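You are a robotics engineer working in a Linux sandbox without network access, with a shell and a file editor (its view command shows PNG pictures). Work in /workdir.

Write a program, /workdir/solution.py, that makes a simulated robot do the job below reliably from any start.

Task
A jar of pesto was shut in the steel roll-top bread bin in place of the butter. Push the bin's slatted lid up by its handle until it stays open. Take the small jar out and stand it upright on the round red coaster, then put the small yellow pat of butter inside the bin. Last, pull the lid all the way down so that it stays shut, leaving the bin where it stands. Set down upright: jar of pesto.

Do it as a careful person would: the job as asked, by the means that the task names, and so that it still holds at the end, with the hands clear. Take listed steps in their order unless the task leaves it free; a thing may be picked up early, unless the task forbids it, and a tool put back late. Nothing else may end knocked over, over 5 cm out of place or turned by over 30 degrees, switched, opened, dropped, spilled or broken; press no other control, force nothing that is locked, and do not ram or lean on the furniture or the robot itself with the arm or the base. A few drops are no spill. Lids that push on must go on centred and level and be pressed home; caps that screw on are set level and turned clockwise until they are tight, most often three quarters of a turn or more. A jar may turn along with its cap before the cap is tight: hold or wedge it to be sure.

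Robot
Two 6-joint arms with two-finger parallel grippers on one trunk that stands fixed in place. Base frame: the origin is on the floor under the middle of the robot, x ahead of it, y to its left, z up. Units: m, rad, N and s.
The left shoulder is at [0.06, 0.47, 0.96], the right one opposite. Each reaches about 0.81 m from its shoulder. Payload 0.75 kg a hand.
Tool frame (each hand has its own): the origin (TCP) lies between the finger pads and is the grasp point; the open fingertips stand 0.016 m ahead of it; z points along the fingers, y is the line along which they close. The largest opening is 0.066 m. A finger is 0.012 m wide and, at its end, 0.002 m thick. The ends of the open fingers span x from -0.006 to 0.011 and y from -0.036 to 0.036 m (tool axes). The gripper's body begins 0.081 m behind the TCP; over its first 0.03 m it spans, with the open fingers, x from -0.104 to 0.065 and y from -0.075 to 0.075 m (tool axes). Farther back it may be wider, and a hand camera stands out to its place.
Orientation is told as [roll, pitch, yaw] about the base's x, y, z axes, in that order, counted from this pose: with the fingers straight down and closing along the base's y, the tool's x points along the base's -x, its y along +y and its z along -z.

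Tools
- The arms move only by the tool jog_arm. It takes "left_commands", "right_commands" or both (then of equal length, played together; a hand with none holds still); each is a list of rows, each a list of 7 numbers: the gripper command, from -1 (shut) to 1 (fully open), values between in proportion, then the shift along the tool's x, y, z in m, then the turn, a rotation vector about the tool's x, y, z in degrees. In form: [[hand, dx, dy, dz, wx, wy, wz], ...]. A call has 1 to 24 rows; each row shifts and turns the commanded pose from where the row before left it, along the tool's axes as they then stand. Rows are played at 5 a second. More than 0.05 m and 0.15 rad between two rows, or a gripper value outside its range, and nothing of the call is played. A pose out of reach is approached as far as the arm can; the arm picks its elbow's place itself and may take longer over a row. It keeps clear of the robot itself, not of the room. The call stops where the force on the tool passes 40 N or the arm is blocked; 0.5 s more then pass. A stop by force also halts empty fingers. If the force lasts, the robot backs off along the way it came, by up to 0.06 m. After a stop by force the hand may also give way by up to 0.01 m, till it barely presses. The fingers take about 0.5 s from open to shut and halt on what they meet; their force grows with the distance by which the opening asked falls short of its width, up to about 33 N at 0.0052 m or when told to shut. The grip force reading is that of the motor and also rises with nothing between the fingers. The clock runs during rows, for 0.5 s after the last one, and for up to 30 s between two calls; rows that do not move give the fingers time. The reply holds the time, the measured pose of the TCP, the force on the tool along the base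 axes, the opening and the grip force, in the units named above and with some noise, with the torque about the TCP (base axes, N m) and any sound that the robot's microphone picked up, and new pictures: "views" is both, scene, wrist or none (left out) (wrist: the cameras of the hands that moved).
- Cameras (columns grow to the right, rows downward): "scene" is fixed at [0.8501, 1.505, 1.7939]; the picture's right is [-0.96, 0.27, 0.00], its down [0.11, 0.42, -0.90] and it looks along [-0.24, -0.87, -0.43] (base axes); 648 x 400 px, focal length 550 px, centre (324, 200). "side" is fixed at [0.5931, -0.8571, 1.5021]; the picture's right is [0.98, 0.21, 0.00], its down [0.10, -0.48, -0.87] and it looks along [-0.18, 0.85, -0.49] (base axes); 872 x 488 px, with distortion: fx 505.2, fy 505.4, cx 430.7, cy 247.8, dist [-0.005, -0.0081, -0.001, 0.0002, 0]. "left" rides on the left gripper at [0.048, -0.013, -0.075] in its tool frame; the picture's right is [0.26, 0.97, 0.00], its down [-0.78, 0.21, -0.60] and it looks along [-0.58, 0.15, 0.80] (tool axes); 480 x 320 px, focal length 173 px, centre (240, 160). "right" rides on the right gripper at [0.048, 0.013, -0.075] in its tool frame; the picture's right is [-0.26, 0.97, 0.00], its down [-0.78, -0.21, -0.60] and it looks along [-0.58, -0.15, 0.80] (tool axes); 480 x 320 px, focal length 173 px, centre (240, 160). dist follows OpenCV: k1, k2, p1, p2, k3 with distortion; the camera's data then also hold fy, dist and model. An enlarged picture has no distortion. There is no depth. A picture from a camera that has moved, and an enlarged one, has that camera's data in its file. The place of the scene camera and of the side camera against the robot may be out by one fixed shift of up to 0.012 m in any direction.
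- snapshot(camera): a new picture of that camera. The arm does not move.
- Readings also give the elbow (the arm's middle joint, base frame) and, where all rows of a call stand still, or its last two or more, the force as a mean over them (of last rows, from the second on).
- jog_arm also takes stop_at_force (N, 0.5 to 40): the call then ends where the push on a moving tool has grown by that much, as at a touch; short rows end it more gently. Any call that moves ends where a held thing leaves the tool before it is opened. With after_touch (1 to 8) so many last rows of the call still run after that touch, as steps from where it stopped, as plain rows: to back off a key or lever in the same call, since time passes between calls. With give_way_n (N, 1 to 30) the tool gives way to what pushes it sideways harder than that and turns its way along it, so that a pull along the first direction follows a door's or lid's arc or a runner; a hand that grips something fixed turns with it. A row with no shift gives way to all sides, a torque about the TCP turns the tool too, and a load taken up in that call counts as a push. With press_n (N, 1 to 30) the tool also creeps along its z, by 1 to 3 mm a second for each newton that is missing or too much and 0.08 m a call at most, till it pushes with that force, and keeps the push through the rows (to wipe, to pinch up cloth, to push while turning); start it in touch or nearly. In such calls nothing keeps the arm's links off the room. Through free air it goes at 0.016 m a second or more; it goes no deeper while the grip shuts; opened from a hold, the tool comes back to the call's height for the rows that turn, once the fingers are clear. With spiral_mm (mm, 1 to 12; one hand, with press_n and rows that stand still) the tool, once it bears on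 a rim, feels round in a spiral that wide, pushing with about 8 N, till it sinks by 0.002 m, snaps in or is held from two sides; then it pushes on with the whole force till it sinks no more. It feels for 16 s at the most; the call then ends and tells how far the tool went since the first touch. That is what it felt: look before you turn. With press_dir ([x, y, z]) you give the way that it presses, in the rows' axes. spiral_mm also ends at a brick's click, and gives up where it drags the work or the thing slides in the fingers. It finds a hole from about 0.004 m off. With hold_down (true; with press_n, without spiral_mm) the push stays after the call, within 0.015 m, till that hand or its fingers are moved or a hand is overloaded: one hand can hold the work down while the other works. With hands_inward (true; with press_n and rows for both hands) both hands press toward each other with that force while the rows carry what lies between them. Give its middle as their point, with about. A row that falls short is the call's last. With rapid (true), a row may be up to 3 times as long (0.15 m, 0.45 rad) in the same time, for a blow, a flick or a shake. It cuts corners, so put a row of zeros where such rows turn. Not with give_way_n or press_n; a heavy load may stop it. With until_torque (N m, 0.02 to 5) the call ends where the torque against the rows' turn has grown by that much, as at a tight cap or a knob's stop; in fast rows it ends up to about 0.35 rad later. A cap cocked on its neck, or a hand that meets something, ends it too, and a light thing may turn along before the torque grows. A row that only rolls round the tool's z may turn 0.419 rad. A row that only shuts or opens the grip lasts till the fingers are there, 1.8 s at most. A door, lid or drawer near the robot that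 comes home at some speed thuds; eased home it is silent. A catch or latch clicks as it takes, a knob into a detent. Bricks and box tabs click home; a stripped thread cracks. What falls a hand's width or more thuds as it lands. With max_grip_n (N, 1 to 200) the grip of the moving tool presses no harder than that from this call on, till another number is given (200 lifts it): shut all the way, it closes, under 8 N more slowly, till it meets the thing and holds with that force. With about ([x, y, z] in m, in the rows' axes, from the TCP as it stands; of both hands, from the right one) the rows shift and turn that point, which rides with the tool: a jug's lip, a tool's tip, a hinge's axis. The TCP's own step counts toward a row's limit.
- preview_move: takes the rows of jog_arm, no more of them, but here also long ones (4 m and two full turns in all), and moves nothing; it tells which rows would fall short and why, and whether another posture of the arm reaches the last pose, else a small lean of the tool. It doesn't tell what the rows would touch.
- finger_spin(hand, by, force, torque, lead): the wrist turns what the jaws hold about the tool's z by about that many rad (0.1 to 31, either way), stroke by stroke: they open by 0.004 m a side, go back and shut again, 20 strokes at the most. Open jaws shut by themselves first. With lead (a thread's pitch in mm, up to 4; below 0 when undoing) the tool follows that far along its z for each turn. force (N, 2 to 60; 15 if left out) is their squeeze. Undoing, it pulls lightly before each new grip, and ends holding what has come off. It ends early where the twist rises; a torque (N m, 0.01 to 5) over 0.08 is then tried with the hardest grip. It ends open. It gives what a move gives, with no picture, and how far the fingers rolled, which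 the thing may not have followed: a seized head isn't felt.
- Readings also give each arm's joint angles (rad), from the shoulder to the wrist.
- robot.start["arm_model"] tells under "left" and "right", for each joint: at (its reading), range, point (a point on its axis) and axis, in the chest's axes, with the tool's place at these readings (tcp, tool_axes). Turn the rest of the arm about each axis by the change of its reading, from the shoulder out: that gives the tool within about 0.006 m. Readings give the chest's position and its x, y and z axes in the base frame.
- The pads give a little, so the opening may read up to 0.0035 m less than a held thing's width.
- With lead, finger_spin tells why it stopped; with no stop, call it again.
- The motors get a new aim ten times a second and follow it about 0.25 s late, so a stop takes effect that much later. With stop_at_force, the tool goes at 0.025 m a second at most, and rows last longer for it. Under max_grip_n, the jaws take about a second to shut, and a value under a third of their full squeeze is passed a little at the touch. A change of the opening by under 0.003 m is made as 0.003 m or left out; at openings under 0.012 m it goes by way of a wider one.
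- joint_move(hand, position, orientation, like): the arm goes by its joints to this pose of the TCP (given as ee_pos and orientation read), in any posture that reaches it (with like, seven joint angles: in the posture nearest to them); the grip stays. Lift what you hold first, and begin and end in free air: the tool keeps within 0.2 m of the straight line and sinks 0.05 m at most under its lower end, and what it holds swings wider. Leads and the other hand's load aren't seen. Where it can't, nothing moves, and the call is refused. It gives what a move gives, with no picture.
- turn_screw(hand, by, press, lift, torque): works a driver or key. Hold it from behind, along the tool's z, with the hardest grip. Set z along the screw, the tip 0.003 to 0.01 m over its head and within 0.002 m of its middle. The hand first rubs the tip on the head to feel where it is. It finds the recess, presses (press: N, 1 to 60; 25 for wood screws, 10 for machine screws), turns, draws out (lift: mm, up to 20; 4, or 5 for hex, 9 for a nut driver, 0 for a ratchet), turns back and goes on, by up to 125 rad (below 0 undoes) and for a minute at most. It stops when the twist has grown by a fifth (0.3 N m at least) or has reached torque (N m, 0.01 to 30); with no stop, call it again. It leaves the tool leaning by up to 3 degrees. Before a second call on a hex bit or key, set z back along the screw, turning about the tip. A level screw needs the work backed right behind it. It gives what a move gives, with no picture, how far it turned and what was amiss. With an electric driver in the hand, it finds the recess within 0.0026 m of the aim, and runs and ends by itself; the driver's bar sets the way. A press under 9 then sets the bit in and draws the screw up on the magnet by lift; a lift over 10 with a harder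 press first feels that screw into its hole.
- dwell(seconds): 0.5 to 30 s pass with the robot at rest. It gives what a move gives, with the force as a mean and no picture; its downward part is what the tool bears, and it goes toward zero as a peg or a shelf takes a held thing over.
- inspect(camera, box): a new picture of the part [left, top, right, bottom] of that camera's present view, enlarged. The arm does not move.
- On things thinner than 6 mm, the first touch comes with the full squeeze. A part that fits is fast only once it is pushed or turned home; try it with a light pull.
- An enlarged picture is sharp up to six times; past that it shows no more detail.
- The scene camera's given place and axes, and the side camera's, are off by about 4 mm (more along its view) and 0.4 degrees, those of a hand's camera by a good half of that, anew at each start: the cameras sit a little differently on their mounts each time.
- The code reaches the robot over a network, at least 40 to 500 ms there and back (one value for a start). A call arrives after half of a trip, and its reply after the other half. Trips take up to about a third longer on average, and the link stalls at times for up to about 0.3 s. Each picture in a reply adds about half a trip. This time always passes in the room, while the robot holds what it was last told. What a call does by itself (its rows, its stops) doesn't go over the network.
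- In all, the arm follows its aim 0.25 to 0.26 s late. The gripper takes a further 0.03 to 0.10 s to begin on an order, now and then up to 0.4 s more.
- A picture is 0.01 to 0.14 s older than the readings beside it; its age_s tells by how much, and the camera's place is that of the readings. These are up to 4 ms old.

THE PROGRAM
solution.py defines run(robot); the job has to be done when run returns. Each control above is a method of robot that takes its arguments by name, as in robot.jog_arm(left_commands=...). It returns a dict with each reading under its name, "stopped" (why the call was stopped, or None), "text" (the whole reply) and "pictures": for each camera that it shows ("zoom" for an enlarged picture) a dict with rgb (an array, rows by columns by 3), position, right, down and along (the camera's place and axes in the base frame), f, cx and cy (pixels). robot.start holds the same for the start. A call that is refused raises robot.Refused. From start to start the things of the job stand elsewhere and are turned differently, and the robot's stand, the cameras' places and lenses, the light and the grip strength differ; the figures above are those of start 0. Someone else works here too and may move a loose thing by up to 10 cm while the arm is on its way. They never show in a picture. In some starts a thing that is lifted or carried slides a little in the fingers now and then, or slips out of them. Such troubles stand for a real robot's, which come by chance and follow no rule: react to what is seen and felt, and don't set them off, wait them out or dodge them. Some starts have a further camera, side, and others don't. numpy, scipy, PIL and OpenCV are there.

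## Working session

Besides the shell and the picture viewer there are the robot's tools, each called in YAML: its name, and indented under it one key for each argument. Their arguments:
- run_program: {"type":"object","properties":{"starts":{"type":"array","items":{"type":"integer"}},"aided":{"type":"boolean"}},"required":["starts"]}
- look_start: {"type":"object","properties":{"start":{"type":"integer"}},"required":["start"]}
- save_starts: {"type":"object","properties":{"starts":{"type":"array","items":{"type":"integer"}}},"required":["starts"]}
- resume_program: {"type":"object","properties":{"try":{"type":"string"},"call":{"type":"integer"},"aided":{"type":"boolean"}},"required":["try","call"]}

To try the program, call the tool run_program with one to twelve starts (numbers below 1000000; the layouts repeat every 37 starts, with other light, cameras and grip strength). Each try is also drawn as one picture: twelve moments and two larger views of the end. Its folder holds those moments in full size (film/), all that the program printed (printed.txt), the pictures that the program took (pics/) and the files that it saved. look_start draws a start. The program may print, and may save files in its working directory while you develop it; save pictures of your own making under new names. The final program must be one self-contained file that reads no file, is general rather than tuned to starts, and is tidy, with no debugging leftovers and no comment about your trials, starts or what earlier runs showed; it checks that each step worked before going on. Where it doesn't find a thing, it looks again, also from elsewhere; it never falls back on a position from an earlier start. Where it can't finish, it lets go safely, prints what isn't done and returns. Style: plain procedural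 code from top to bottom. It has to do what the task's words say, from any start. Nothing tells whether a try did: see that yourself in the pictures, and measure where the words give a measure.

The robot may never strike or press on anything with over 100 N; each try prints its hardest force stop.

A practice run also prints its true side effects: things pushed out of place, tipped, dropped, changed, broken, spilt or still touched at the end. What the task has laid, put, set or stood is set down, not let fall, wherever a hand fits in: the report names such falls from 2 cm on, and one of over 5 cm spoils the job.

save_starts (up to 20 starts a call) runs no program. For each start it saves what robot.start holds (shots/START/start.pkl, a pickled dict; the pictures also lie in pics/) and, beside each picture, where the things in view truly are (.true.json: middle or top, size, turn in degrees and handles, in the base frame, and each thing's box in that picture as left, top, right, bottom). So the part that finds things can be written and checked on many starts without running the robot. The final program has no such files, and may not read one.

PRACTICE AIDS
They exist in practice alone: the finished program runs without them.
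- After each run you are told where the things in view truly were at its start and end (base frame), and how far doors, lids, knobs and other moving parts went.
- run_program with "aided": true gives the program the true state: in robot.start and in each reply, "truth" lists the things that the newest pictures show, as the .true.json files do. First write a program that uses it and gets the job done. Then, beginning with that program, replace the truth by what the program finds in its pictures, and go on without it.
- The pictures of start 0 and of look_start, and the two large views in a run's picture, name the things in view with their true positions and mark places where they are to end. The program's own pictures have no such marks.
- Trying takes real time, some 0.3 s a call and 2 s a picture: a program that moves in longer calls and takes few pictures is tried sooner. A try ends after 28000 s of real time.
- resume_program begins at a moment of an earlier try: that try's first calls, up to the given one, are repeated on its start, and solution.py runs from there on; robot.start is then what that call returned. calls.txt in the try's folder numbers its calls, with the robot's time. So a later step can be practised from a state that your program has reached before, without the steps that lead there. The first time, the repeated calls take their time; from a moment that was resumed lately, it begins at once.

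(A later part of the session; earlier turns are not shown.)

run_program:
  starts: [0,7,20]
  aided: true

```text
start 0: the program ran to its end; ended at 76 s after 38 calls; force stops 0; side effects: none; picture: runs/009_start0/film.png
truly, at the start (base frame, m): bread bin lid middle [0.523, 0.1, 0.992], turned to -0.0 degrees (shut 0.0, open 105.0); jar of pesto middle [0.56, 0.03, 0.951], turned -90.0 degrees; cork coaster middle [0.694, -0.229, 0.912], turned 158.0 degrees; butter pat middle [0.692, -0.325, 0.917], turned 23.0 degrees
truly, at the end (base frame, m): bread bin lid middle [0.523, 0.1, 0.992], turned to -0.0 degrees (shut 0.0, open 105.0); jar of pesto middle [0.56, 0.03, 0.951], turned -90.0 degrees; cork coaster middle [0.694, -0.229, 0.912], turned 158.0 degrees; butter pat middle [0.692, -0.325, 0.917], turned 23.0 degrees
truly, parts that move: bread bin lid turns from 0 (shut) to 105 (open) degrees: -0 at the start, -0 to -0 on the way, -0 at the end; baking top drawer slides from 0 (shut) to 377 (open) mm: 0 at the start, 0 to 0 on the way, 0 at the end; nut cracker lever turns from 0 (shut) to 80 (open) degrees: -0 at the start, -0 to -0 on the way, -0 at the end; nut cracker ram slides from 0 (shut) to 35 (open) mm: -0 at the start, -0 to -0 on the way, -0 at the end; spring scale pan slides from -2 (shut) to 22 (open) mm: -0 at the start, -0 to -0 on the way, -0 at the end
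[0] bin [0.60907628 0.1143137  0.91      ] 0.4885325179937869 [0.44, 0.49]
[5] move left 0 [-1.5  1.6 -1. ]
[8] move left 0 [ 0.8  0.7 -1.8]
[12] move left 0 [-0.7  0.5 -2.4]
[16] move left 0 [-0.8 -0.3  1. ]
[18] move left 0 [ 1.7 -1.6  3.6]
[20] move left 0 [-1.2 -1.9 -2.7]
[22] move left 0 [ 1.2  4.1 -1.5]
[25] move left 0 [ 0.9 -1.9  0.8]
[28] move left 0 [-0.6  1.7  0.1]
[31] move left 0 [ 0.3 -0.3 -1.9]
[33] move left 0 [-0.4  3.1 -2.1]
[35] move left 0 [ 0.3 -1.5  3.2]
[38] move left 0 [ 0.8  0.2 -2.3]
[42] move left 0 [-0.5  1.3 -0.1]
[44] move left 0 [-1.  -1.6  0.8]
[52] move left 0 [-0.4 -2.  -0.6]
[62] move right 0 [ -5.8 -11.8  -4.7]
[63] move right 1 [-5.8 -9.9 -6.6]
[64] move right 2 [ -5.7 -11.5  -9.9]
[66] move right 3 [ -5.6 -10.9 -15.8]
[76] move right 0 [ 1.   0.7 -0.2]

start 7: the program ran to its end; ended at 124 s after 63 calls; force stops 0; side effects: none; picture: runs/009_start7/film.png
truly, at the start (base frame, m): bread bin lid middle [0.473, 0.05, 0.992], turned to -0.0 degrees (shut 0.0, open 105.0); jar of pesto middle [0.51, -0.02, 0.951], turned -90.0 degrees; cork coaster middle [0.643, -0.258, 0.912], turned 107.0 degrees; butter pat middle [0.533, -0.419, 0.917], turned 177.0 degrees
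truly, at the end (base frame, m): bread bin lid middle [0.473, 0.05, 0.992], turned to -0.0 degrees (shut 0.0, open 105.0); jar of pesto middle [0.51, -0.02, 0.951], turned -90.0 degrees; cork coaster middle [0.643, -0.258, 0.912], turned 107.0 degrees; butter pat middle [0.533, -0.419, 0.917], turned 177.0 degrees
truly, parts that move: bread bin lid turns from 0 (shut) to 105 (open) degrees: -0 at the start, -0 to -0 on the way, -0 at the end; baking top drawer slides from 0 (shut) to 377 (open) mm: 0 at the start, 0 to 0 on the way, 0 at the end; nut cracker lever turns from 0 (shut) to 80 (open) degrees: -0 at the start, -0 to -0 on the way, -0 at the end; nut cracker ram slides from 0 (shut) to 35 (open) mm: -0 at the start, -0 to -0 on the way, -0 at the end; spring scale pan slides from -2 (shut) to 22 (open) mm: -0 at the start, -0 to -0 on the way, -0 at the end
[0] bin [0.55236402 0.0381328  0.91      ] 0.15432766065370704 [0.45, 0.4]
[5] move left 0 [-0.2  2.5 -3.6]
[9] move left 0 [ 2.4 -0.6  1.2]
[13] move left 0 [-2.2 -0.4 -2.6]
[17] move left 0 [-0.9 -1.6  3.7]
[20] move left 0 [ 0.8 -0.4  1.4]
[22] move left 0 [-2.  -0.5 -1.8]
[25] move left 0 [ 4.6  4.5 -1.9]
[29] move left 0 [-1.3 -0.3 -2.2]
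[31] move left 0 [-0.9 -0.5 -0.8]
[34] move left 0 [0.2 0.1 1.9]
[37] move left 0 [-1.5  0.5 -2.1]
[39] move left 0 [ 0.   0.7 -2.1]
[44] move left 0 [ 1.2 -1.5  2.2]
[46] move left 0 [-1.7  0.2  0.3]
[50] move left 0 [2.5 0.1 1.6]
[56] move left 0 [ 1.2 -0.6 -0.9]
[62] move right 0 [ 0.2 -2.5 -0.5]
[64] move right 0 [ 0.3  1.3 -2.4]
[66] move right 0 [0.2 0.4 2.2]
[68] move right 0 [-0.2  0.1 -1. ]
[73] move right 0 [-1.1 -0.5 -0.9]
[80] move right 0 [-1.   0.2 -1.9]
[84] move right 0 [2.5 1.1 2.6]
[88] move right 0 [ 0.8 -1.6 -0.7]
[91] move right 0 [ 0.7 -0.7 -1.5]
[94] move right 0 [-1.2 -0.6 -1.4]
[98] move right 0 [-0.4 -0.1 -2.7]
[100] move right 0 [-2.2 -0.   0.9]
[102] move right 0 [3.9 0.7 2.9]
[107] move right 0 [-1.8  1.5 -4.8]
[114] move right 0 [2.4 0.5 4.3]
[124] move right 0 [ 0.2  2.6 -1.7]

start 20: the program ran to its end; ended at 108 s after 63 calls; force stops 0; side effects: none; picture: runs/009_start20/film.png
truly, at the start (base frame, m): bread bin lid middle [0.473, 0.05, 0.992], turned to -0.0 degrees (shut 0.0, open 105.0); jar of pesto middle [0.51, -0.02, 0.951], turned -90.0 degrees; cork coaster middle [0.535, -0.31, 0.912], turned -68.0 degrees; butter pat middle [0.651, -0.32, 0.917], turned 156.0 degrees
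truly, at the end (base frame, m): bread bin lid middle [0.473, 0.05, 0.992], turned to -0.0 degrees (shut 0.0, open 105.0); jar of pesto middle [0.51, -0.02, 0.951], turned -90.0 degrees; cork coaster middle [0.535, -0.31, 0.912], turned -68.0 degrees; butter pat middle [0.651, -0.32, 0.917], turned 156.0 degrees
truly, parts that move: bread bin lid turns from 0 (shut) to 105 (open) degrees: -0 at the start, -0 to -0 on the way, -0 at the end; baking top drawer slides from 0 (shut) to 377 (open) mm: 0 at the start, 0 to 0 on the way, 0 at the end; nut cracker lever turns from 0 (shut) to 80 (open) degrees: -0 at the start, -0 to -0 on the way, -0 at the end; nut cracker ram slides from 0 (shut) to 35 (open) mm: -0 at the start, -0 to -0 on the way, -0 at the end; spring scale pan slides from -2 (shut) to 22 (open) mm: -0 at the start, -0 to -0 on the way, -0 at the end
[0] bin [0.55527995 0.04180121 0.91      ] 0.018850226069104595 [0.48, 0.45]
[5] move left 0 [-1.8  1.2 -4.1]
[8] move left 0 [ 1.8 -0.3  1.7]
[12] move left 0 [-0.7  0.8 -2.4]
[16] move left 0 [ 0.5 -0.6  5.6]
[18] move left 0 [0.3 0.2 0.8]
[20] move left 0 [-2.1 -0.  -0.7]
[22] move left 0 [ 1.8  2.5 -2.3]
[25] move left 0 [-0.9 -1.   1.7]
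[27] move left 0 [ 1.1  1.  -0.8]
[30] move left 0 [ 0.  -1.5 -0.9]
[32] move left 0 [-0.8  1.2 -4.2]
[33] move left 0 [ 1.4  1.5 -0.9]
[38] move left 0 [ 0.6 -0.6  1.4]
[40] move left 0 [-1.1  0.5  2.3]
[43] move left 0 [ 2.6 -0.4  1.1]
[49] move left 0 [ 0.9 -0.3 -1.7]
[54] move right 0 [-0.7 -0.  -0.2]
[56] move right 0 [ 1.3 -1.3 -1.1]
[58] move right 0 [-0.6 -0.  -1.9]
[60] move right 0 [-0.5  0.2  2.4]
[64] move right 0 [ 0.9  0.1 -0.3]
[70] move right 0 [-0.1  1.8 -3.2]
[73] move right 0 [1.4 0.5 1.9]
[76] move right 0 [ 1.9 -2.5 -0.1]
[79] move right 0 [-0.1  0.8 -0.9]
[82] move right 0 [ 0.2  0.  -2.1]
[85] move right 0 [-1.8  0.3  0.2]
[86] move right 0 [-1.8 -0.   1.2]
[88] move right 0 [2.  1.1 2.1]
[93] move right 0 [-0.6 -0.7 -5.5]
[99] move right 0 [ 2.8 -1.8  2.2]
[108] move right 0 [ 0.6  1.2 -2.3]
```

```bash
cd /workdir; ls; ls src runs; wc -l src/*; cat src/a_base.py src/b_move.py
```

```text
fit.py
geo.pkl
geo.py
kin.py
mont.py
pics
runs
shots
solution.py
src
start0
t1.py
t2.py
t3.py
t4.py
t5.py
t6.py
t7.py
t8.py
truth.py
v
vis.py
runs:
003_start1
003_start2
004_start2
005_start16
005_start4
005_start7
006_start31
007_start0
007_start36
007_start37
008_start2
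009_start0
009_start20
009_start7

src:
a_base.py
b_move.py
c_see.py
c_zplan.py
d_lid.py
x_test.py
z_dev.py
   88 src/a_base.py
  113 src/b_move.py
  206 src/c_see.py
   43 src/c_zplan.py
   18 src/d_lid.py
   29 src/x_test.py
   38 src/z_dev.py
  535 total
"""Open the bread bin, stand its jar on the coaster, put the butter in, shut the lid."""
import cv2
import numpy as np
from scipy.spatial.transform import Rotation

# The bin's own frame: origin on the counter under the hinge's middle, x to the back, y along the hinge.
COUNTER = 0.91
HINGE = np.array([0.0, 0.0, 0.134])
BAR = np.array([-0.1425, 0.0, 0.034])
BIN_FLOOR = 0.006
LID_OPEN = np.radians(105)
JAR_RADIUS, JAR_HEIGHT = 0.025, 0.07
COASTER_RADIUS, COASTER_HEIGHT = 0.045, 0.005
BUTTER = np.array([0.03, 0.024, 0.014])

SHOULDER = {"left": np.array([0.06, 0.47, 0.96]), "right": np.array([0.06, -0.47, 0.96])}
SIDE = {"left": -1, "right": 1}
UPPER_ARM, FOREARM, HAND, ELBOW_KINK = 0.3058, 0.3, 0.1997, 0.1958
TOOL_DOWN = np.diag([-1.0, 1.0, -1.0])
TOOL_AHEAD = np.array([[0.0, 0.0, 1.0], [0.0, 1.0, 0.0], [-1.0, 0.0, 0.0]])
WIDEST = 0.066
UP = np.array([0.0, 0.0, 1.0])

ARM = {"left": {}, "right": {}}
BIN = {}


# ---------------------------------------------------------------- geometry

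def rot(vector):
    return Rotation.from_rotvec(vector).as_matrix()


def rotvec(matrix):
    return Rotation.from_matrix(matrix).as_rotvec()


def norm(vector):
    return float(np.linalg.norm(vector))


def tool_axes(heading, pitch, roll=0.0):
    """Fingers pointing along `heading`, `pitch` below level and closing level if not rolled (degrees)."""
    turn = Rotation.from_euler("ZY", [heading, pitch - 90], degrees=True).as_matrix()
    return turn @ TOOL_DOWN @ rot([0, 0, np.radians(roll)])


def heading_to(hand, point):
    way = point - SHOULDER[hand]
    return np.degrees(np.arctan2(way[1], way[0]))


def from_bin(points):
    return np.asarray(points) @ BIN["axes"].T + BIN["origin"]


def to_bin(points):
    return (np.asarray(points) - BIN["origin"]) @ BIN["axes"]


def with_lid(points, angle):
    """Where points of the shut lid are once it is turned up by `angle`."""
    return (np.asarray(points) - HINGE) @ rot([0, angle, 0]).T + HINGE


def forward(hand, q):
    side = SIDE[hand]
    waist = rot([0, 0, side * q[0]])
    elbow = SHOULDER[hand] + waist @ rot([0, q[1] + ELBOW_KINK, 0]) @ (UPPER_ARM * UP)
    forearm = waist @ rot([0, q[1] + q[2] - np.pi / 2, 0])
    axes = forearm @ rot([side * q[3], 0, 0]) @ rot([0, q[4], 0]) @ rot([side * q[5], 0, 0]) @ TOOL_AHEAD
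    return elbow + FOREARM * forearm[:, 0] + HAND * axes[:, 2], axes


def inverse(hand, point, axes):
    """Joint angles for a tool pose; the elbow comes out straight where the pose is out of reach."""
    side = SIDE[hand]
    wrist = point - HAND * axes[:, 2] - SHOULDER[hand]
    bend = np.arccos(np.clip((wrist @ wrist - UPPER_ARM ** 2 - FOREARM ** 2) / (2 * UPPER_ARM * FOREARM), -1, 1))
    waist = np.arctan2(wrist[1], wrist[0])
    shoulder = (np.arctan2(np.hypot(wrist[0], wrist[1]), wrist[2]) - ELBOW_KINK
                - np.arctan2(FOREARM * np.sin(bend), UPPER_ARM + FOREARM * np.cos(bend)))
    elbow = bend + ELBOW_KINK
    m = (rot([0, 0, waist]) @ rot([0, shoulder + elbow - np.pi / 2, 0])).T @ axes @ TOOL_AHEAD.T
    return np.array([side * waist, shoulder, elbow, side * np.arctan2(m[1, 0], -m[2, 0]),
                     np.arccos(np.clip(m[0, 0], -1, 1)), side * np.arctan2(m[0, 1], m[0, 2])])


# ---------------------------------------------------------------- moving the arms

def note(reply):
    """Keep the newest readings of both arms."""
    for hand, arm in ARM.items():
        if hand + "_ee_pos" in reply:
            arm["point"] = np.array(reply[hand + "_ee_pos"])
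            arm["axes"] = Rotation.from_euler("xyz", reply[hand + "_orientation"]).as_matrix() @ TOOL_DOWN
            arm["opening"] = reply[hand + "_opening"]
    return reply


def begin(robot):
    note(robot.start)
    for hand, arm in ARM.items():
        arm.update(aim=(arm["point"], arm["axes"]), home=(arm["point"], arm["axes"]), grip=1.0,
                   lead=np.zeros(6), bias=np.zeros(6), shift=np.zeros(3), twist=np.eye(3))


def true_pose(hand):
    """The tool's pose as read, corrected by what its camera last showed."""
    arm = ARM[hand]
    return arm["point"] + arm["shift"], arm["twist"] @ arm["axes"]


def joints_for(hand, point, axes):
    arm = ARM[hand]
    return inverse(hand, point - arm["shift"], arm["twist"].T @ axes)


def lead_for(q, way):
    """How far soft joints have to be told past q to get there against sag and friction, moving that way."""
    lever = UPPER_ARM * np.sin(q[1] + ELBOW_KINK) + FOREARM / 2 * np.sin(q[1] + q[2]) + 0.025
    friction = np.array([0.002, 0.0095 + 0.027 * lever, 0.004, 0.001, 0.002, 0.001])
    sag = np.array([0, 0.085 * lever - 0.0065, 0, 0, 0, 0])
    return way * friction - sag


def play(robot, hand, aims, **options):
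    """Send commanded poses as rows. Returns why the arm was stopped, or None."""
    arm = ARM[hand]
    rows = []
    for point, axes in aims:
        last_point, last_axes = arm["aim"]
        shift, turn = point - last_point, rotvec(last_axes.T @ axes)
        parts = int(max(norm(shift) / 0.048, norm(turn) / 0.145)) + 1
        for k in range(parts):
            step = (last_axes @ rot(turn * k / parts)).T @ shift / parts
            rows.append([float(v) for v in (arm["grip"], *step, *np.degrees(turn / parts))])
        arm["aim"] = point, axes
    for part in np.array_split(rows, -(-len(rows) // 24)):
        reply = note(robot.jog_arm(**{hand + "_commands": part.tolist()}, **options))
        if reply["stopped"]:
            trace("stopped", hand, reply["stopped"])
            arm["aim"] = arm["point"], arm["axes"]
            return reply["stopped"]
    return None


def travel(robot, hand, poses, speed=0.12, free=True):
    """Go along straight lines through true poses. Returns why the arm was stopped, or None."""
    arm = ARM[hand]
    point, axes = true_pose(hand)
    q = joints_for(hand, point, axes)
    start, turned_at, path = q, q.copy(), []
    for goal, goal_axes in poses:
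        turn = rotvec(goal_axes @ axes.T)
        shares = np.linspace(0, 1, 25)
        qs = np.array([joints_for(hand, point + s * (goal - point), rot(s * turn) @ axes) for s in shares])
        qs = np.unwrap(np.vstack([q, qs]), axis=0)[1:]
        stretch = np.clip((qs[1:, 2:3] - 0.3) / 0.8, 0.3, 1.0)
        joint_time = (np.abs(np.diff(qs, axis=0)) / stretch / [0.5, 0.35, 0.5, 0.8, 0.7, 0.9]).max(axis=1)
        clock = np.r_[0, np.cumsum(np.maximum(joint_time, norm(goal - point) / 24 / speed) + 1e-6)]
        for t in np.linspace(0, clock[-1], int(clock[-1] / 0.2) + 2)[1:]:
            path.append(np.array([np.interp(t, clock, column) for column in qs.T]))
        point, axes, q = goal, goal_axes, qs[-1]
    aims = []
    for q in path:
        moved = np.abs(q - turned_at) > 0.002
        arm["lead"][moved] = np.sign(q - turned_at)[moved]
        turned_at[moved] = q[moved]
        aims.append(forward(hand, q + lead_for(q, arm["lead"]) + arm["bias"]))
    stopped = play(robot, hand, aims + aims[-1:])
    if free and not stopped:
        now = joints_for(hand, *true_pose(hand))
        error = (q - now + np.pi) % (2 * np.pi) - np.pi
        learnt = (np.abs(now - start) > 0.003) | (error * arm["lead"] > 0.002)
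        arm["bias"] = np.clip(arm["bias"] + 0.7 * error * learnt, -0.02, 0.02)
    return stopped


def move(robot, hand, poses, speed=0.12, within=0.012):
    """Travel through free air and close in on the last pose. True if the tool got there."""
    for attempt in range(4):
        stopped = travel(robot, hand, poses, speed)
        miss = norm(true_pose(hand)[0] - poses[-1][0])
        trace("move", hand, attempt, np.round((true_pose(hand)[0] - poses[-1][0]) * 1000, 1))
        if not stopped and miss < within:
            return True
        here = true_pose(hand)[0]
        nearest = int(np.argmin([norm(point - here) for point, _ in poses])) if stopped else len(poses) - 1
        poses, speed = poses[nearest:], speed / 2 if stopped else speed
    return not stopped and miss < within + 0.006


def set_fingers(robot, hand, width, force=200):
    """Open or shut the fingers with the arm at rest. Returns the opening that is read then."""
    arm = ARM[hand]
    arm["grip"] = 2 * width / WIDEST - 1
    play(robot, hand, [arm["aim"]] * (3 if force == 200 else 7), max_grip_n=force)
    return arm["opening"]
```

```bash
cd /workdir; cat src/c_see.py src/c_zplan.py src/d_lid.py src/x_test.py src/z_dev.py
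```

```text
# ---------------------------------------------------------------- pictures

def straightened(picture):
    if picture.get("dist") is None:
        return picture
    lens = np.array([[picture["f"], 0, picture["cx"]], [0, picture.get("fy", picture["f"]), picture["cy"]], [0, 0, 1]])
    plain = lens.copy()
    plain[1, 1] = picture["f"]
    return dict(picture, rgb=cv2.undistort(picture["rgb"], lens, np.array(picture["dist"], float), None, plain), dist=None)


def camera_axes(picture):
    return np.array([picture["right"], picture["down"], picture["along"]]).T


def project(picture, points):
    seen = (np.asarray(points) - picture["position"]) @ camera_axes(picture)
    return seen[..., :2] / np.maximum(seen[..., 2:], 1e-3) * picture["f"] + [picture["cx"], picture["cy"]]


def fixed_picture(robot, camera):
    return straightened(robot.snapshot(camera=camera)["pictures"][camera])


def hand_picture(robot, hand):
    """A picture from a hand's camera, with the camera's place corrected like the tool's."""
    picture = dict(note(robot.snapshot(camera=hand))["pictures"][hand])
    arm = ARM[hand]
    picture["position"] = arm["point"] + arm["shift"] + arm["twist"] @ (picture["position"] - arm["point"])
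    for axis in ("right", "down", "along"):
        picture[axis] = arm["twist"] @ picture[axis]
    return picture


def finger_mask(rgb):
    dark = (cv2.GaussianBlur(rgb.max(axis=2), (0, 0), 1.5) < 38).astype(np.uint8)
    dark = cv2.morphologyEx(dark, cv2.MORPH_OPEN, np.ones((5, 5), np.uint8))
    count, labels, stats, _ = cv2.connectedComponentsWithStats(dark)
    fingers = [i for i in range(1, count) if stats[i, 4] > 3000 and stats[i, 1] + stats[i, 3] >= len(rgb) - 60]
    return cv2.dilate(np.isin(labels, fingers).astype(np.uint8), np.ones((7, 7), np.uint8)) > 0


def edge_fields(rgb, widths, hidden=None):
    """For each width, 16 maps (one per direction) that are high within that many pixels of such an edge."""
    grey = cv2.GaussianBlur(np.sqrt(rgb.astype(np.float32).mean(axis=2) + 8), (0, 0), 0.8)
    gx, gy = 100 * cv2.Sobel(grey, cv2.CV_32F, 1, 0), 100 * cv2.Sobel(grey, cv2.CV_32F, 0, 1)
    low = max(35.0, 1.3 * np.percentile(np.hypot(gx, gy), 35))
    edges = cv2.Canny(gx.astype(np.int16), gy.astype(np.int16), low, 2 * low, L2gradient=True) > 0
    if hidden is not None:
        edges &= ~hidden
    across = np.arctan2(cv2.GaussianBlur(2 * gx * gy, (0, 0), 1.5), cv2.GaussianBlur(gx * gx - gy * gy, (0, 0), 1.5)) / 2
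    distances = []
    for k in range(16):
        along = np.abs((across - k * np.pi / 16) % np.pi - np.pi / 2) < 0.19
        distances.append(np.minimum(cv2.distanceTransform((~(edges & along)).astype(np.uint8), cv2.DIST_L2, 3), 100))
    fields = {}
    for width in set(widths):
        size = int(8 * width + 15) | 1
        near = np.exp(-0.5 * (np.array(distances) / width) ** 2)
        field = np.array([one - 0.8 * cv2.blur(one, (size, size)) for one in near], np.float32)
        if hidden is not None:
            field[:, hidden] = 0.1
        field[:, [0, -1], :] = field[:, :, [0, -1]] = 0.05
        fields[width] = field
    return [fields[width] for width in widths]


def edge_points(lines, spacing):
    """Points and directions along lines given as (from, to, weight)."""
    points, ways = [], []
    for first, last, weight in lines:
        first, last = np.asarray(first), np.asarray(last)
        count = max(1, round(norm(last - first) * weight / spacing))
        points.append(first + np.outer((np.arange(count) + 0.5) / count, last - first))
        ways.append(np.tile(last - first, (count, 1)))
    return np.vstack(points).T.astype(np.float32), np.vstack(ways).T.astype(np.float32)


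def edge_match(picture, field, model, turns, origins):
    """How well a model's edges lie on the picture's, for each of many poses."""
    camera = camera_axes(picture)
    turns = (camera.T @ turns).astype(np.float32)
    origins = ((origins - picture["position"]) @ camera).astype(np.float32)
    scores = []
    for i in range(0, len(turns), 1000):
        seen, way = turns[i:i + 1000] @ model[0] + origins[i:i + 1000, :, None], turns[i:i + 1000] @ model[1]
        depth = np.maximum(seen[:, 2], 1e-3)
        x, y = seen[:, 0] / depth, seen[:, 1] / depth
        direction = np.round(np.arctan2(way[:, 1] - y * way[:, 2], way[:, 0] - x * way[:, 2]) * (16 / np.pi))
        column = np.clip(x * picture["f"] + picture["cx"], 0, field.shape[2] - 1).astype(int)
        row = np.clip(y * picture["f"] + picture["cy"], 0, field.shape[1] - 1).astype(int)
        scores.append(field[direction.astype(int) % 16, row, column].mean(axis=1))
    return np.concatenate(scores)


def search(score, spread, stages, count):
    """Maximise score(guesses, stage) round zero by keeping and varying the best of many guesses."""
    random = np.random.default_rng(0)
    guesses = random.uniform(-1, 1, (count, len(spread))) * spread
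    for k, stage in enumerate(stages):
        scores = score(guesses, stage)
        best = guesses[np.argsort(-scores)[:max(10, int(200 * 0.6 ** k))]]
        a, b, c = best[random.integers(len(best), size=(3, 1500))]
        noise = random.normal(size=a.shape) * spread * 0.12 * 0.65 ** k
        guesses = np.vstack([best, a + 0.3 * (b - c) * random.random((1500, 1)) + noise * random.random((1500, 1))])
    return best[0], float(scores.max())


# ---------------------------------------------------------------- seeing the bin

def lid_lines(eye, angle):
    """The edges of the lid and its handle that show from `eye`, in the bin's frame."""
    eye = with_lid(eye, -angle)
    arc = np.linspace(0, np.pi / 2, 9)
    rim = np.c_[-0.005 - 0.117 * np.cos(arc), 0 * arc, 0.011 + 0.12 * np.sin(arc)]
    half = np.array([0, 0.185, 0])
    middle = (arc[1:] + arc[:-1]) / 2
    sight = (eye - rim[:8]) * [1, 0, 1]
    facing = (sight[:, 2] * np.sin(middle) - sight[:, 0] * np.cos(middle)) / np.linalg.norm(sight, axis=1)
    shows = facing > 0.12 if angle < 0.5 else np.abs(facing) > 0.12
    lines = [(rim[i] - half, rim[i] + half, 1) for i in range(9) if shows[min(i, 7)] and shows[max(i - 1, 0)]]
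    lines += [(rim[i] + s * half, rim[i + 1] + s * half, 3) for i in range(8) for s in (-1, 1)
              if shows[i] or eye[1] * s > 0.25]
    if facing[0] > -0.1:
        for first, last in (([0, -0.038, 0], [0, 0.038, 0]), ([0.008, -0.05, 0], [0.02, -0.05, 0]),
                            ([0.008, 0.05, 0], [0.02, 0.05, 0])):
            first, last = BAR + first, BAR + last
            flank = np.cross(last - first, eye - first)
            lines += [(first + s * flank / norm(flank), last + s * flank / norm(flank), 3) for s in (-0.0045, 0.0045)]
    return [(with_lid(first, angle), with_lid(last, angle), weight) for first, last, weight in lines]


def bin_lines(eye, angle):
    """The edges of the whole bin that show from `eye`, in the bin's frame."""
    lines = lid_lines(eye, angle)
    if angle < 0.5 and eye[2] > 0.127 + 0.3 * abs(eye[0]):
        lines += [([x, -0.178, 0.125], [x, 0.178, 0.125], 1) for x in (0.013, 0.112)]
        lines += [([0.01, y, 0.125], [0.112, y, 0.125], 2) for y in (-0.182, 0.182)]
    for y in (-0.182, 0.182):
        if eye[1] * np.sign(y) > 0.3:
            lines += [([0.112, y, 0], [0.112, y, 0.125], 1), ([-0.116, y, 0], [0.112, y, 0], 1)]
    return lines


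def bin_in_fixed_picture(picture):
    """The shut bin's origin and heading as one fixed camera sees it, and how well that fits."""
    ahead = np.array([0.58, 0.0, COUNTER])
    model = edge_points(bin_lines(picture["position"] - ahead, 0.0), 0.025)
    scale = picture["f"] / norm(picture["position"] - ahead)
    fields = edge_fields(picture["rgb"], [max(1.0, w * scale) for w in (0.005, 0.005, 0.004, 0.003, 0.003, 0.002, 0.002, 0.002)])

    def score(guesses, field):
        return edge_match(picture, field, model, rot(guesses * UP), ahead + guesses * [1, 1, 0])

    best, fit = search(score, np.array([0.18, 0.45, 0.45]), fields, 60000)
    return ahead + best * [1, 1, 0], best[2], fit


def find_bin(robot):
    """Set BIN from the fixed cameras, trusting each most across its line of sight."""
    cameras = [camera for camera in ("scene", "side") if camera in robot.start["pictures"]]
    found = {}
    for camera in cameras:
        picture = straightened(robot.start["pictures"][camera])
        found[camera] = (*bin_in_fixed_picture(picture), picture["position"])
    best = max(found.values(), key=lambda one: one[2])
    found = {camera: one for camera, one in found.items() if one[2] > 0.22 and norm(one[0] - best[0]) < 0.06}
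    if not found:
        return False
    trust = []
    for origin, _, _, eye in found.values():
        sight = (origin - eye) / norm(origin - eye)
        trust.append((np.eye(3) - np.outer(sight, sight))[:2, :2])
    place = np.linalg.solve(sum(trust), sum(t @ one[0][:2] for t, one in zip(trust, found.values())))
    BIN.update(origin=np.r_[place, COUNTER], axes=rot(UP * np.mean([one[1] for one in found.values()])), lid=0.0,
               seen_by={camera: one[:2] for camera, one in found.items()})
    trace("bin", BIN["origin"], np.degrees(rotvec(BIN["axes"])[2]), [round(one[2], 2) for one in found.values()])
    return True


def sight_on_bin(robot, hand, shift, turn):
    """Correct the hand's pose, by up to about so much, so that its camera sees the bin where BIN has it."""
    arm = ARM[hand]
    picture = hand_picture(robot, hand)
    point = true_pose(hand)[0]
    lines = bin_lines(to_bin(picture["position"]), BIN["lid"])
    model = edge_points(lines, 0.015)
    fields = edge_fields(picture["rgb"], [4, 3, 3, 2.5, 2, 2, 1.5, 1.5, 1.2, 1.2, 1.2, 1.2], finger_mask(picture["rgb"]))

    def poses(guesses):
        back = rot(-guesses[:, 3:])
        return back @ BIN["axes"], point + (back @ (BIN["origin"] - point - guesses[:, :3])[:, :, None])[:, :, 0]

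    def score(guesses, field):
        return edge_match(picture, field, model, *poses(guesses))

    best, fit = search(score, np.repeat([shift, turn], 3), fields, 40000)
    trace_fit(picture, lines, *poses(best[None]))
    trace("sight", hand, round(fit, 2), np.round(best[:3] * 1000, 1), np.round(np.degrees(best[3:]), 1))
    if fit < 0.22:
        return False
    arm["shift"], arm["twist"] = arm["shift"] + best[:3], rot(best[3:]) @ arm["twist"]
    trace("   total", np.round(arm["shift"] * 1000, 1), np.round(np.degrees(rotvec(arm["twist"])), 1))
    return True


# ---------------------------------------------------------------- room for the hand

def block(x, y, z, step=0.015):
    grid = [np.linspace(a, b, int(np.ceil((b - a) / step)) + 1) for a, b in (x, y, z)]
    return np.stack(np.meshgrid(*grid), -1).reshape(-1, 3)


def hand_points(hand, width):
    """Points on the fingers, rail, both camera bodies and wrist, in tool axes."""
    fingers = []
    for z in np.linspace(0.016, -0.08, 9):
        broad = np.interp(z, [-0.08, -0.06, -0.045, 0.016], [0.012, 0.02, 0.029, 0.006])
        faces = np.interp(z, [-0.08, 0.016], [0.005, 0]), np.interp(z, [-0.08, -0.045, 0.016], [0.025, 0.024, 0.002])
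        fingers += [[x, s * (width / 2 + y), z] for x in (-broad, 0, broad) for y in faces for s in (-1, 1)]
    camera = 0.013 * SIDE[hand]
    return np.vstack([fingers, block((-0.032, 0.032), (-0.075, 0.075), (-0.111, -0.081)),
                      block((0.04, 0.065), (camera - 0.012, camera + 0.012), (-0.095, -0.07)),
                      block((-0.104, -0.05), (-0.022, 0.022), (-0.125, -0.075), 0.02),
                      block((-0.035, 0.035), (-0.04, 0.04), (-0.24, -0.12), 0.03)])


def bin_gap(points):
    """How far each point is from the bin's walls, roof and lid."""
    local = to_bin(points)
    x, y, z = local[:, 0], np.abs(local[:, 1]), local[:, 2]
    outside = np.where(x < 0, np.hypot(x, np.maximum(z - 0.01, 0)) - 0.116, np.maximum(z - 0.127, x - 0.112))
    wall = np.hypot(np.maximum(outside, 0), np.maximum(np.abs(y - 0.178) - 0.005, 0))
    beside = np.maximum(y - 0.183, 0)
    roof = np.linalg.norm([np.maximum(np.abs(x - 0.0625) - 0.0495, 0), z - 0.123, beside], axis=0)
    back = np.linalg.norm([x - 0.106, np.maximum(z - 0.125, 0), beside], axis=0)
    shut = with_lid(local, -BIN["lid"]) - [-0.005, 0, 0.011]
    arc = np.clip(np.arctan2(shut[:, 2], -shut[:, 0]), 0, np.pi / 2)
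    lid = np.linalg.norm([shut[:, 0] + 0.117 * np.cos(arc), shut[:, 2] - 0.119 * np.sin(arc), beside], axis=0)
    return np.min([wall, roof, back, lid], axis=0)


def floor_gap(points):
    """How far each point is above the counter or the bin's floor, or in front of the counter."""
    x, y, z = to_bin(points).T
    ground = np.where((np.abs(y) < 0.19) & (x > -0.125), BIN_FLOOR, 0)
    return np.hypot(np.maximum(-0.16 - x, 0), np.maximum(z - ground, 0))


# ---------------------------------------------------------------- the lid

def handle_pose(angle, back=0.0, above=0.0):
    """The left tool's pose for holding the handle's bar with the lid at `angle`, or short of that by `back`."""
    bar = with_lid(BAR, angle)
    way = bar - to_bin(SHOULDER["left"])
    slant = np.radians(max(-32, np.degrees(np.arctan2(way[1], way[0])) + np.interp(angle, [1.0, 1.8], [28, 10])))
    pitch = np.radians(np.interp(angle, [0, LID_OPEN], [15, 37]))
    closing = np.array([np.sin(pitch), 0, np.cos(pitch)])
    fingers = np.array([np.cos(slant) * np.cos(pitch), np.sin(slant), -np.cos(slant) * np.sin(pitch)])
    axes = np.c_[np.cross(closing, fingers), closing, fingers]
    return from_bin(bar - (back + 0.003) * fingers + above * closing), BIN["axes"] @ axes


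def handle_arc(start, end):
    return [handle_pose(angle) for angle in np.linspace(start, end, int(abs(end - start) / 0.1) + 2)[1:]]


def run(robot):
    begin(robot)
    find_bin(robot)
    L = _truth("bread bin lid")
    BIN.update(origin=np.r_[L["pivot"][:2], COUNTER], axes=rot(UP * np.arctan2(-L["axis"][0], L["axis"][1])))
    rng = np.random.default_rng(1)
    for hand in ("left", "right"):
        H = hand_points(hand, 0.066); s = -SIDE[hand]
        first = from_bin([-0.23, 0.03 * s, 0.17])
        move(robot, hand, [(first, tool_axes(heading_to(hand, first) + 25 * s, 62))])
        n = 0
        for it in range(20000):
            p = from_bin([rng.uniform(-0.28, -0.17), rng.uniform(-0.1, 0.1), rng.uniform(0.03, 0.27)])
            R = tool_axes(rng.uniform(-30, 30) - 15 * s, rng.uniform(10, 80), rng.uniform(-100, 100))
            q = inverse(hand, p, R)
            cam = p + R @ [0.048, 0.013 * SIDE[hand], -0.075]; along = R @ [-0.58, -0.15 * SIDE[hand], 0.8]
            v = from_bin(BAR + [0.02, 0, 0.02]) - cam
            look = R @ [-0.25, 0, 0.97]
            if v @ look / norm(v) < 0.95 or v @ BIN["axes"][:, 0] / np.hypot(*v[:2]) < 0.85 or q[2] < 0.9 or q[4] < 0.4 or q[4] > 1.9 or abs(q[3]) > 2.4 or abs(q[5]) > 2.6: continue
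            p0, R0 = true_pose(hand); w = rotvec(R @ R0.T); ok = True
            for t in np.linspace(0, 1, 12):
                pt, Rt = p0 + t * (p - p0), rot(t * w) @ R0
                X = H @ Rt.T + pt; qt = inverse(hand, pt, Rt)
                if bin_gap(X).min() < 0.045 or floor_gap(X).min() < 0.04 or X[:, 2].min() < 0.93 or qt[4] < 0.3 or qt[2] < 0.85 or abs(qt[3]) > 2.6 or abs(qt[5]) > 2.8: ok = False; break
            if not ok: continue
            move(robot, hand, [(p, R)])
            note(robot.snapshot(camera=hand)); n += 1
            if n == 14: break
        move(robot, hand, [(first, tool_axes(heading_to(hand, first) + 25 * s, 62)), ARM[hand]["home"]])
import pickle as _pickle
_LOG = []
_T = [0.0]
def trace(*a):
    print(f"[{_T[0]:.0f}]", *a)
def trace_fit(picture, lines, turns, origins):
    im = cv2.resize(picture["rgb"], None, fx=1.25, fy=1.25, interpolation=cv2.INTER_CUBIC)
    for p, q, k in lines:
        W = np.linspace(p, q, 12) @ turns[0].T + origins[0]
        W = W[(W - picture["position"]) @ picture["along"] > 0.02]
        if len(W) > 1:
            cv2.polylines(im, [np.round((project(picture, W) * 1.25 - .5) * 16).astype(np.int32)], False, (0, 255, 0), 1, cv2.LINE_AA, 4)
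    trace_picture("fit", im)
def trace_picture(name, im):
    cv2.imwrite(f"dbg_{len(_LOG):03d}_{name}.jpg", np.ascontiguousarray(im[:, :, ::-1]))
def _truth(name):
    for _, _, r, _ in _LOG[::-1]:
        for t in r.get("truth") or []:
            if t["name"] == name: return t
class _Spy:
    def __init__(s, r):
        s.r, s.start, s.Refused = r, r.start, r.Refused
        _LOG.append(("start", {}, r.start, None))
    def __getattr__(s, n):
        def f(**k):
            import copy
            state = copy.deepcopy((ARM, BIN))
            o = getattr(s.r, n)(**k)
            _T[0] = o.get("time_s", _T[0])
            _LOG.append((n, k, o, state))
            return o
        return f
_run = run
def run(robot):
    try:
        _run(_Spy(robot))
    finally:
        _pickle.dump(_LOG, open("log.pkl", "wb"))
```

```bash
cd /workdir; ls runs/009_start7 runs/009_start7/pics | head -60; cat mont.py; python3 - <<'E'
import pickle
L=pickle.load(open('runs/009_start7/log.pkl','rb'))
print(len(L)); 
for i,(m,k,r,s) in enumerate(L):
    if m=='snapshot': print(i,k, list(r.keys()) if i<8 else '')
print(L[0][2]['truth'])
print(L[0][2]['arm_model']['left'])
E
```

```text
runs/009_start7:
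calls.txt
film
film.png
log.pkl
pics
printed.txt
solution.py

runs/009_start7/pics:
000_left.json
000_left.png
000_right.json
000_right.png
000_scene.json
000_scene.png
000_side.json
000_side.png
004_left.json
004_left.png
007_left.json
007_left.png
009_left.json
009_left.png
012_left.json
012_left.png
014_left.json
014_left.png
017_left.json
017_left.png
019_left.json
019_left.png
022_left.json
022_left.png
024_left.json
024_left.png
027_left.json
027_left.png
029_left.json
029_left.png
032_left.json
032_left.png
034_left.json
034_left.png
037_left.json
037_left.png
043_right.json
043_right.png
045_right.json
045_right.png
048_right.json
048_right.png
051_right.json
051_right.png
055_right.json
055_right.png
057_right.json
057_right.png
060_right.json
060_right.png
import sys,glob,cv2,numpy as np
def mont(fs,cols=3,w=600,h=400,out='/workdir/v/a.png'):
    ims=[]
    for f in fs:
        im=cv2.imread(f);s=min(w/im.shape[1],h/im.shape[0]);im=cv2.resize(im,None,fx=s,fy=s,interpolation=cv2.INTER_AREA if s<1 else cv2.INTER_CUBIC)
        o=np.zeros((h,w,3),np.uint8);o[:im.shape[0],:im.shape[1]]=im[:h,:w]
        cv2.putText(o,f.replace('runs/','').replace('pics/','').replace('start','s'),(3,h-6),0,0.45,(0,255,255),1);ims.append(o)
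    while len(ims)%cols: ims.append(np.zeros((h,w,3),np.uint8))
    cv2.imwrite(out,np.vstack([np.hstack(ims[i:i+cols]) for i in range(0,len(ims),cols)]))
if __name__=='__main__':
    cols=int(sys.argv[1]);w=int(sys.argv[2]);mont(sys.argv[3:],cols,w,w*2//3)
64
3 {'camera': 'left'} ['stopped', 'text', 'taken', 'truth', 'pictures']
5 {'camera': 'left'} ['stopped', 'text', 'taken', 'truth', 'pictures']
7 {'camera': 'left'} ['stopped', 'text', 'taken', 'truth', 'pictures']
9 {'camera': 'left'} 
11 {'camera': 'left'} 
13 {'camera': 'left'} 
15 {'camera': 'left'} 
17 {'camera': 'left'} 
19 {'camera': 'left'} 
21 {'camera': 'left'} 
23 {'camera': 'left'} 
25 {'camera': 'left'} 
27 {'camera': 'left'} 
29 {'camera': 'left'} 
33 {'camera': 'right'} 
35 {'camera': 'right'} 
37 {'camera': 'right'} 
39 {'camera': 'right'} 
42 {'camera': 'right'} 
44 {'camera': 'right'} 
46 {'camera': 'right'} 
48 {'camera': 'right'} 
50 {'camera': 'right'} 
52 {'camera': 'right'} 
54 {'camera': 'right'} 
56 {'camera': 'right'} 
58 {'camera': 'right'} 
61 {'camera': 'right'} 
[{'name': 'bread bin lid', 'centre': [0.473, 0.05, 0.992], 'handles': [[0.414, 0.05, 0.942]], 'moves': 'turns', 'axis': [0.0, 1.0, 0.0], 'pivot': [0.558, 0.05, 1.044], 'now': -0.0, 'shut_open': [0.0, 105.0]}, {'name': 'jar of pesto', 'centre': [0.51, -0.02, 0.951], 'size': [0.05, 0.05, 0.07], 'yaw': -90.0, 'tilt': 0, 'foot_top_z': [0.916, 0.986]}, {'name': 'cork coaster', 'centre': [0.643, -0.258, 0.912], 'size': [0.09, 0.09, 0.005], 'yaw': 107.0, 'tilt': 0, 'foot_top_z': [0.91, 0.915]}, {'name': 'butter pat', 'centre': [0.533, -0.419, 0.917], 'size': [0.03, 0.024, 0.014], 'yaw': 177.0, 'tilt': 0, 'foot_top_z': [0.91, 0.924]}]
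{'at': [-0.00262, -0.33545, 0.0, 1.58528, 0.00175, 1.90119, -0.00419], 'range': [[-3.05433, 3.05433], [-1.81514, 1.22173], [0.0, 0.0], [0.03491, 3.10669], [-3.05433, 3.05433], [-1.8326, 2.19911], [-3.05433, 3.05433]], 'point': [[0.06, 0.47, -0.048], [0.06, 0.47, 0.0], [0.06, 0.47, 0.0], [0.0175, 0.4699, 0.3029], [0.2073, 0.4704, 0.366], [0.3022, 0.4706, 0.3975], [0.3012, 0.4705, 0.2928]], 'axis': [[0.0, 0.0, -1.0], [-0.0026, 1.0, 0.0], [0.0, 0.0, 0.0], [-0.0026, 1.0, 0.0], [-0.949, -0.0025, -0.3154], [-0.0021, 1.0, -0.0016], [0.0095, 0.0016, 1.0]], 'slides': [False, False, False, False, False, False, False], 'tcp': [0.3004, 0.4703, 0.1978], 'tool_axes': [[-1.0, 0.0014, 0.0087], [0.0014, 1.0, -0.0016], [-0.0087, -0.0016, -1.0]]}
```

```bash
cd /workdir; python3 mont.py 5 384 $(ls runs/009_start7/pics/*_left.png | tail -n +2 | head -10) $(ls runs/009_start7/pics/*_right.png | tail -n +2 | head -10)
```

```text
(no output)
```

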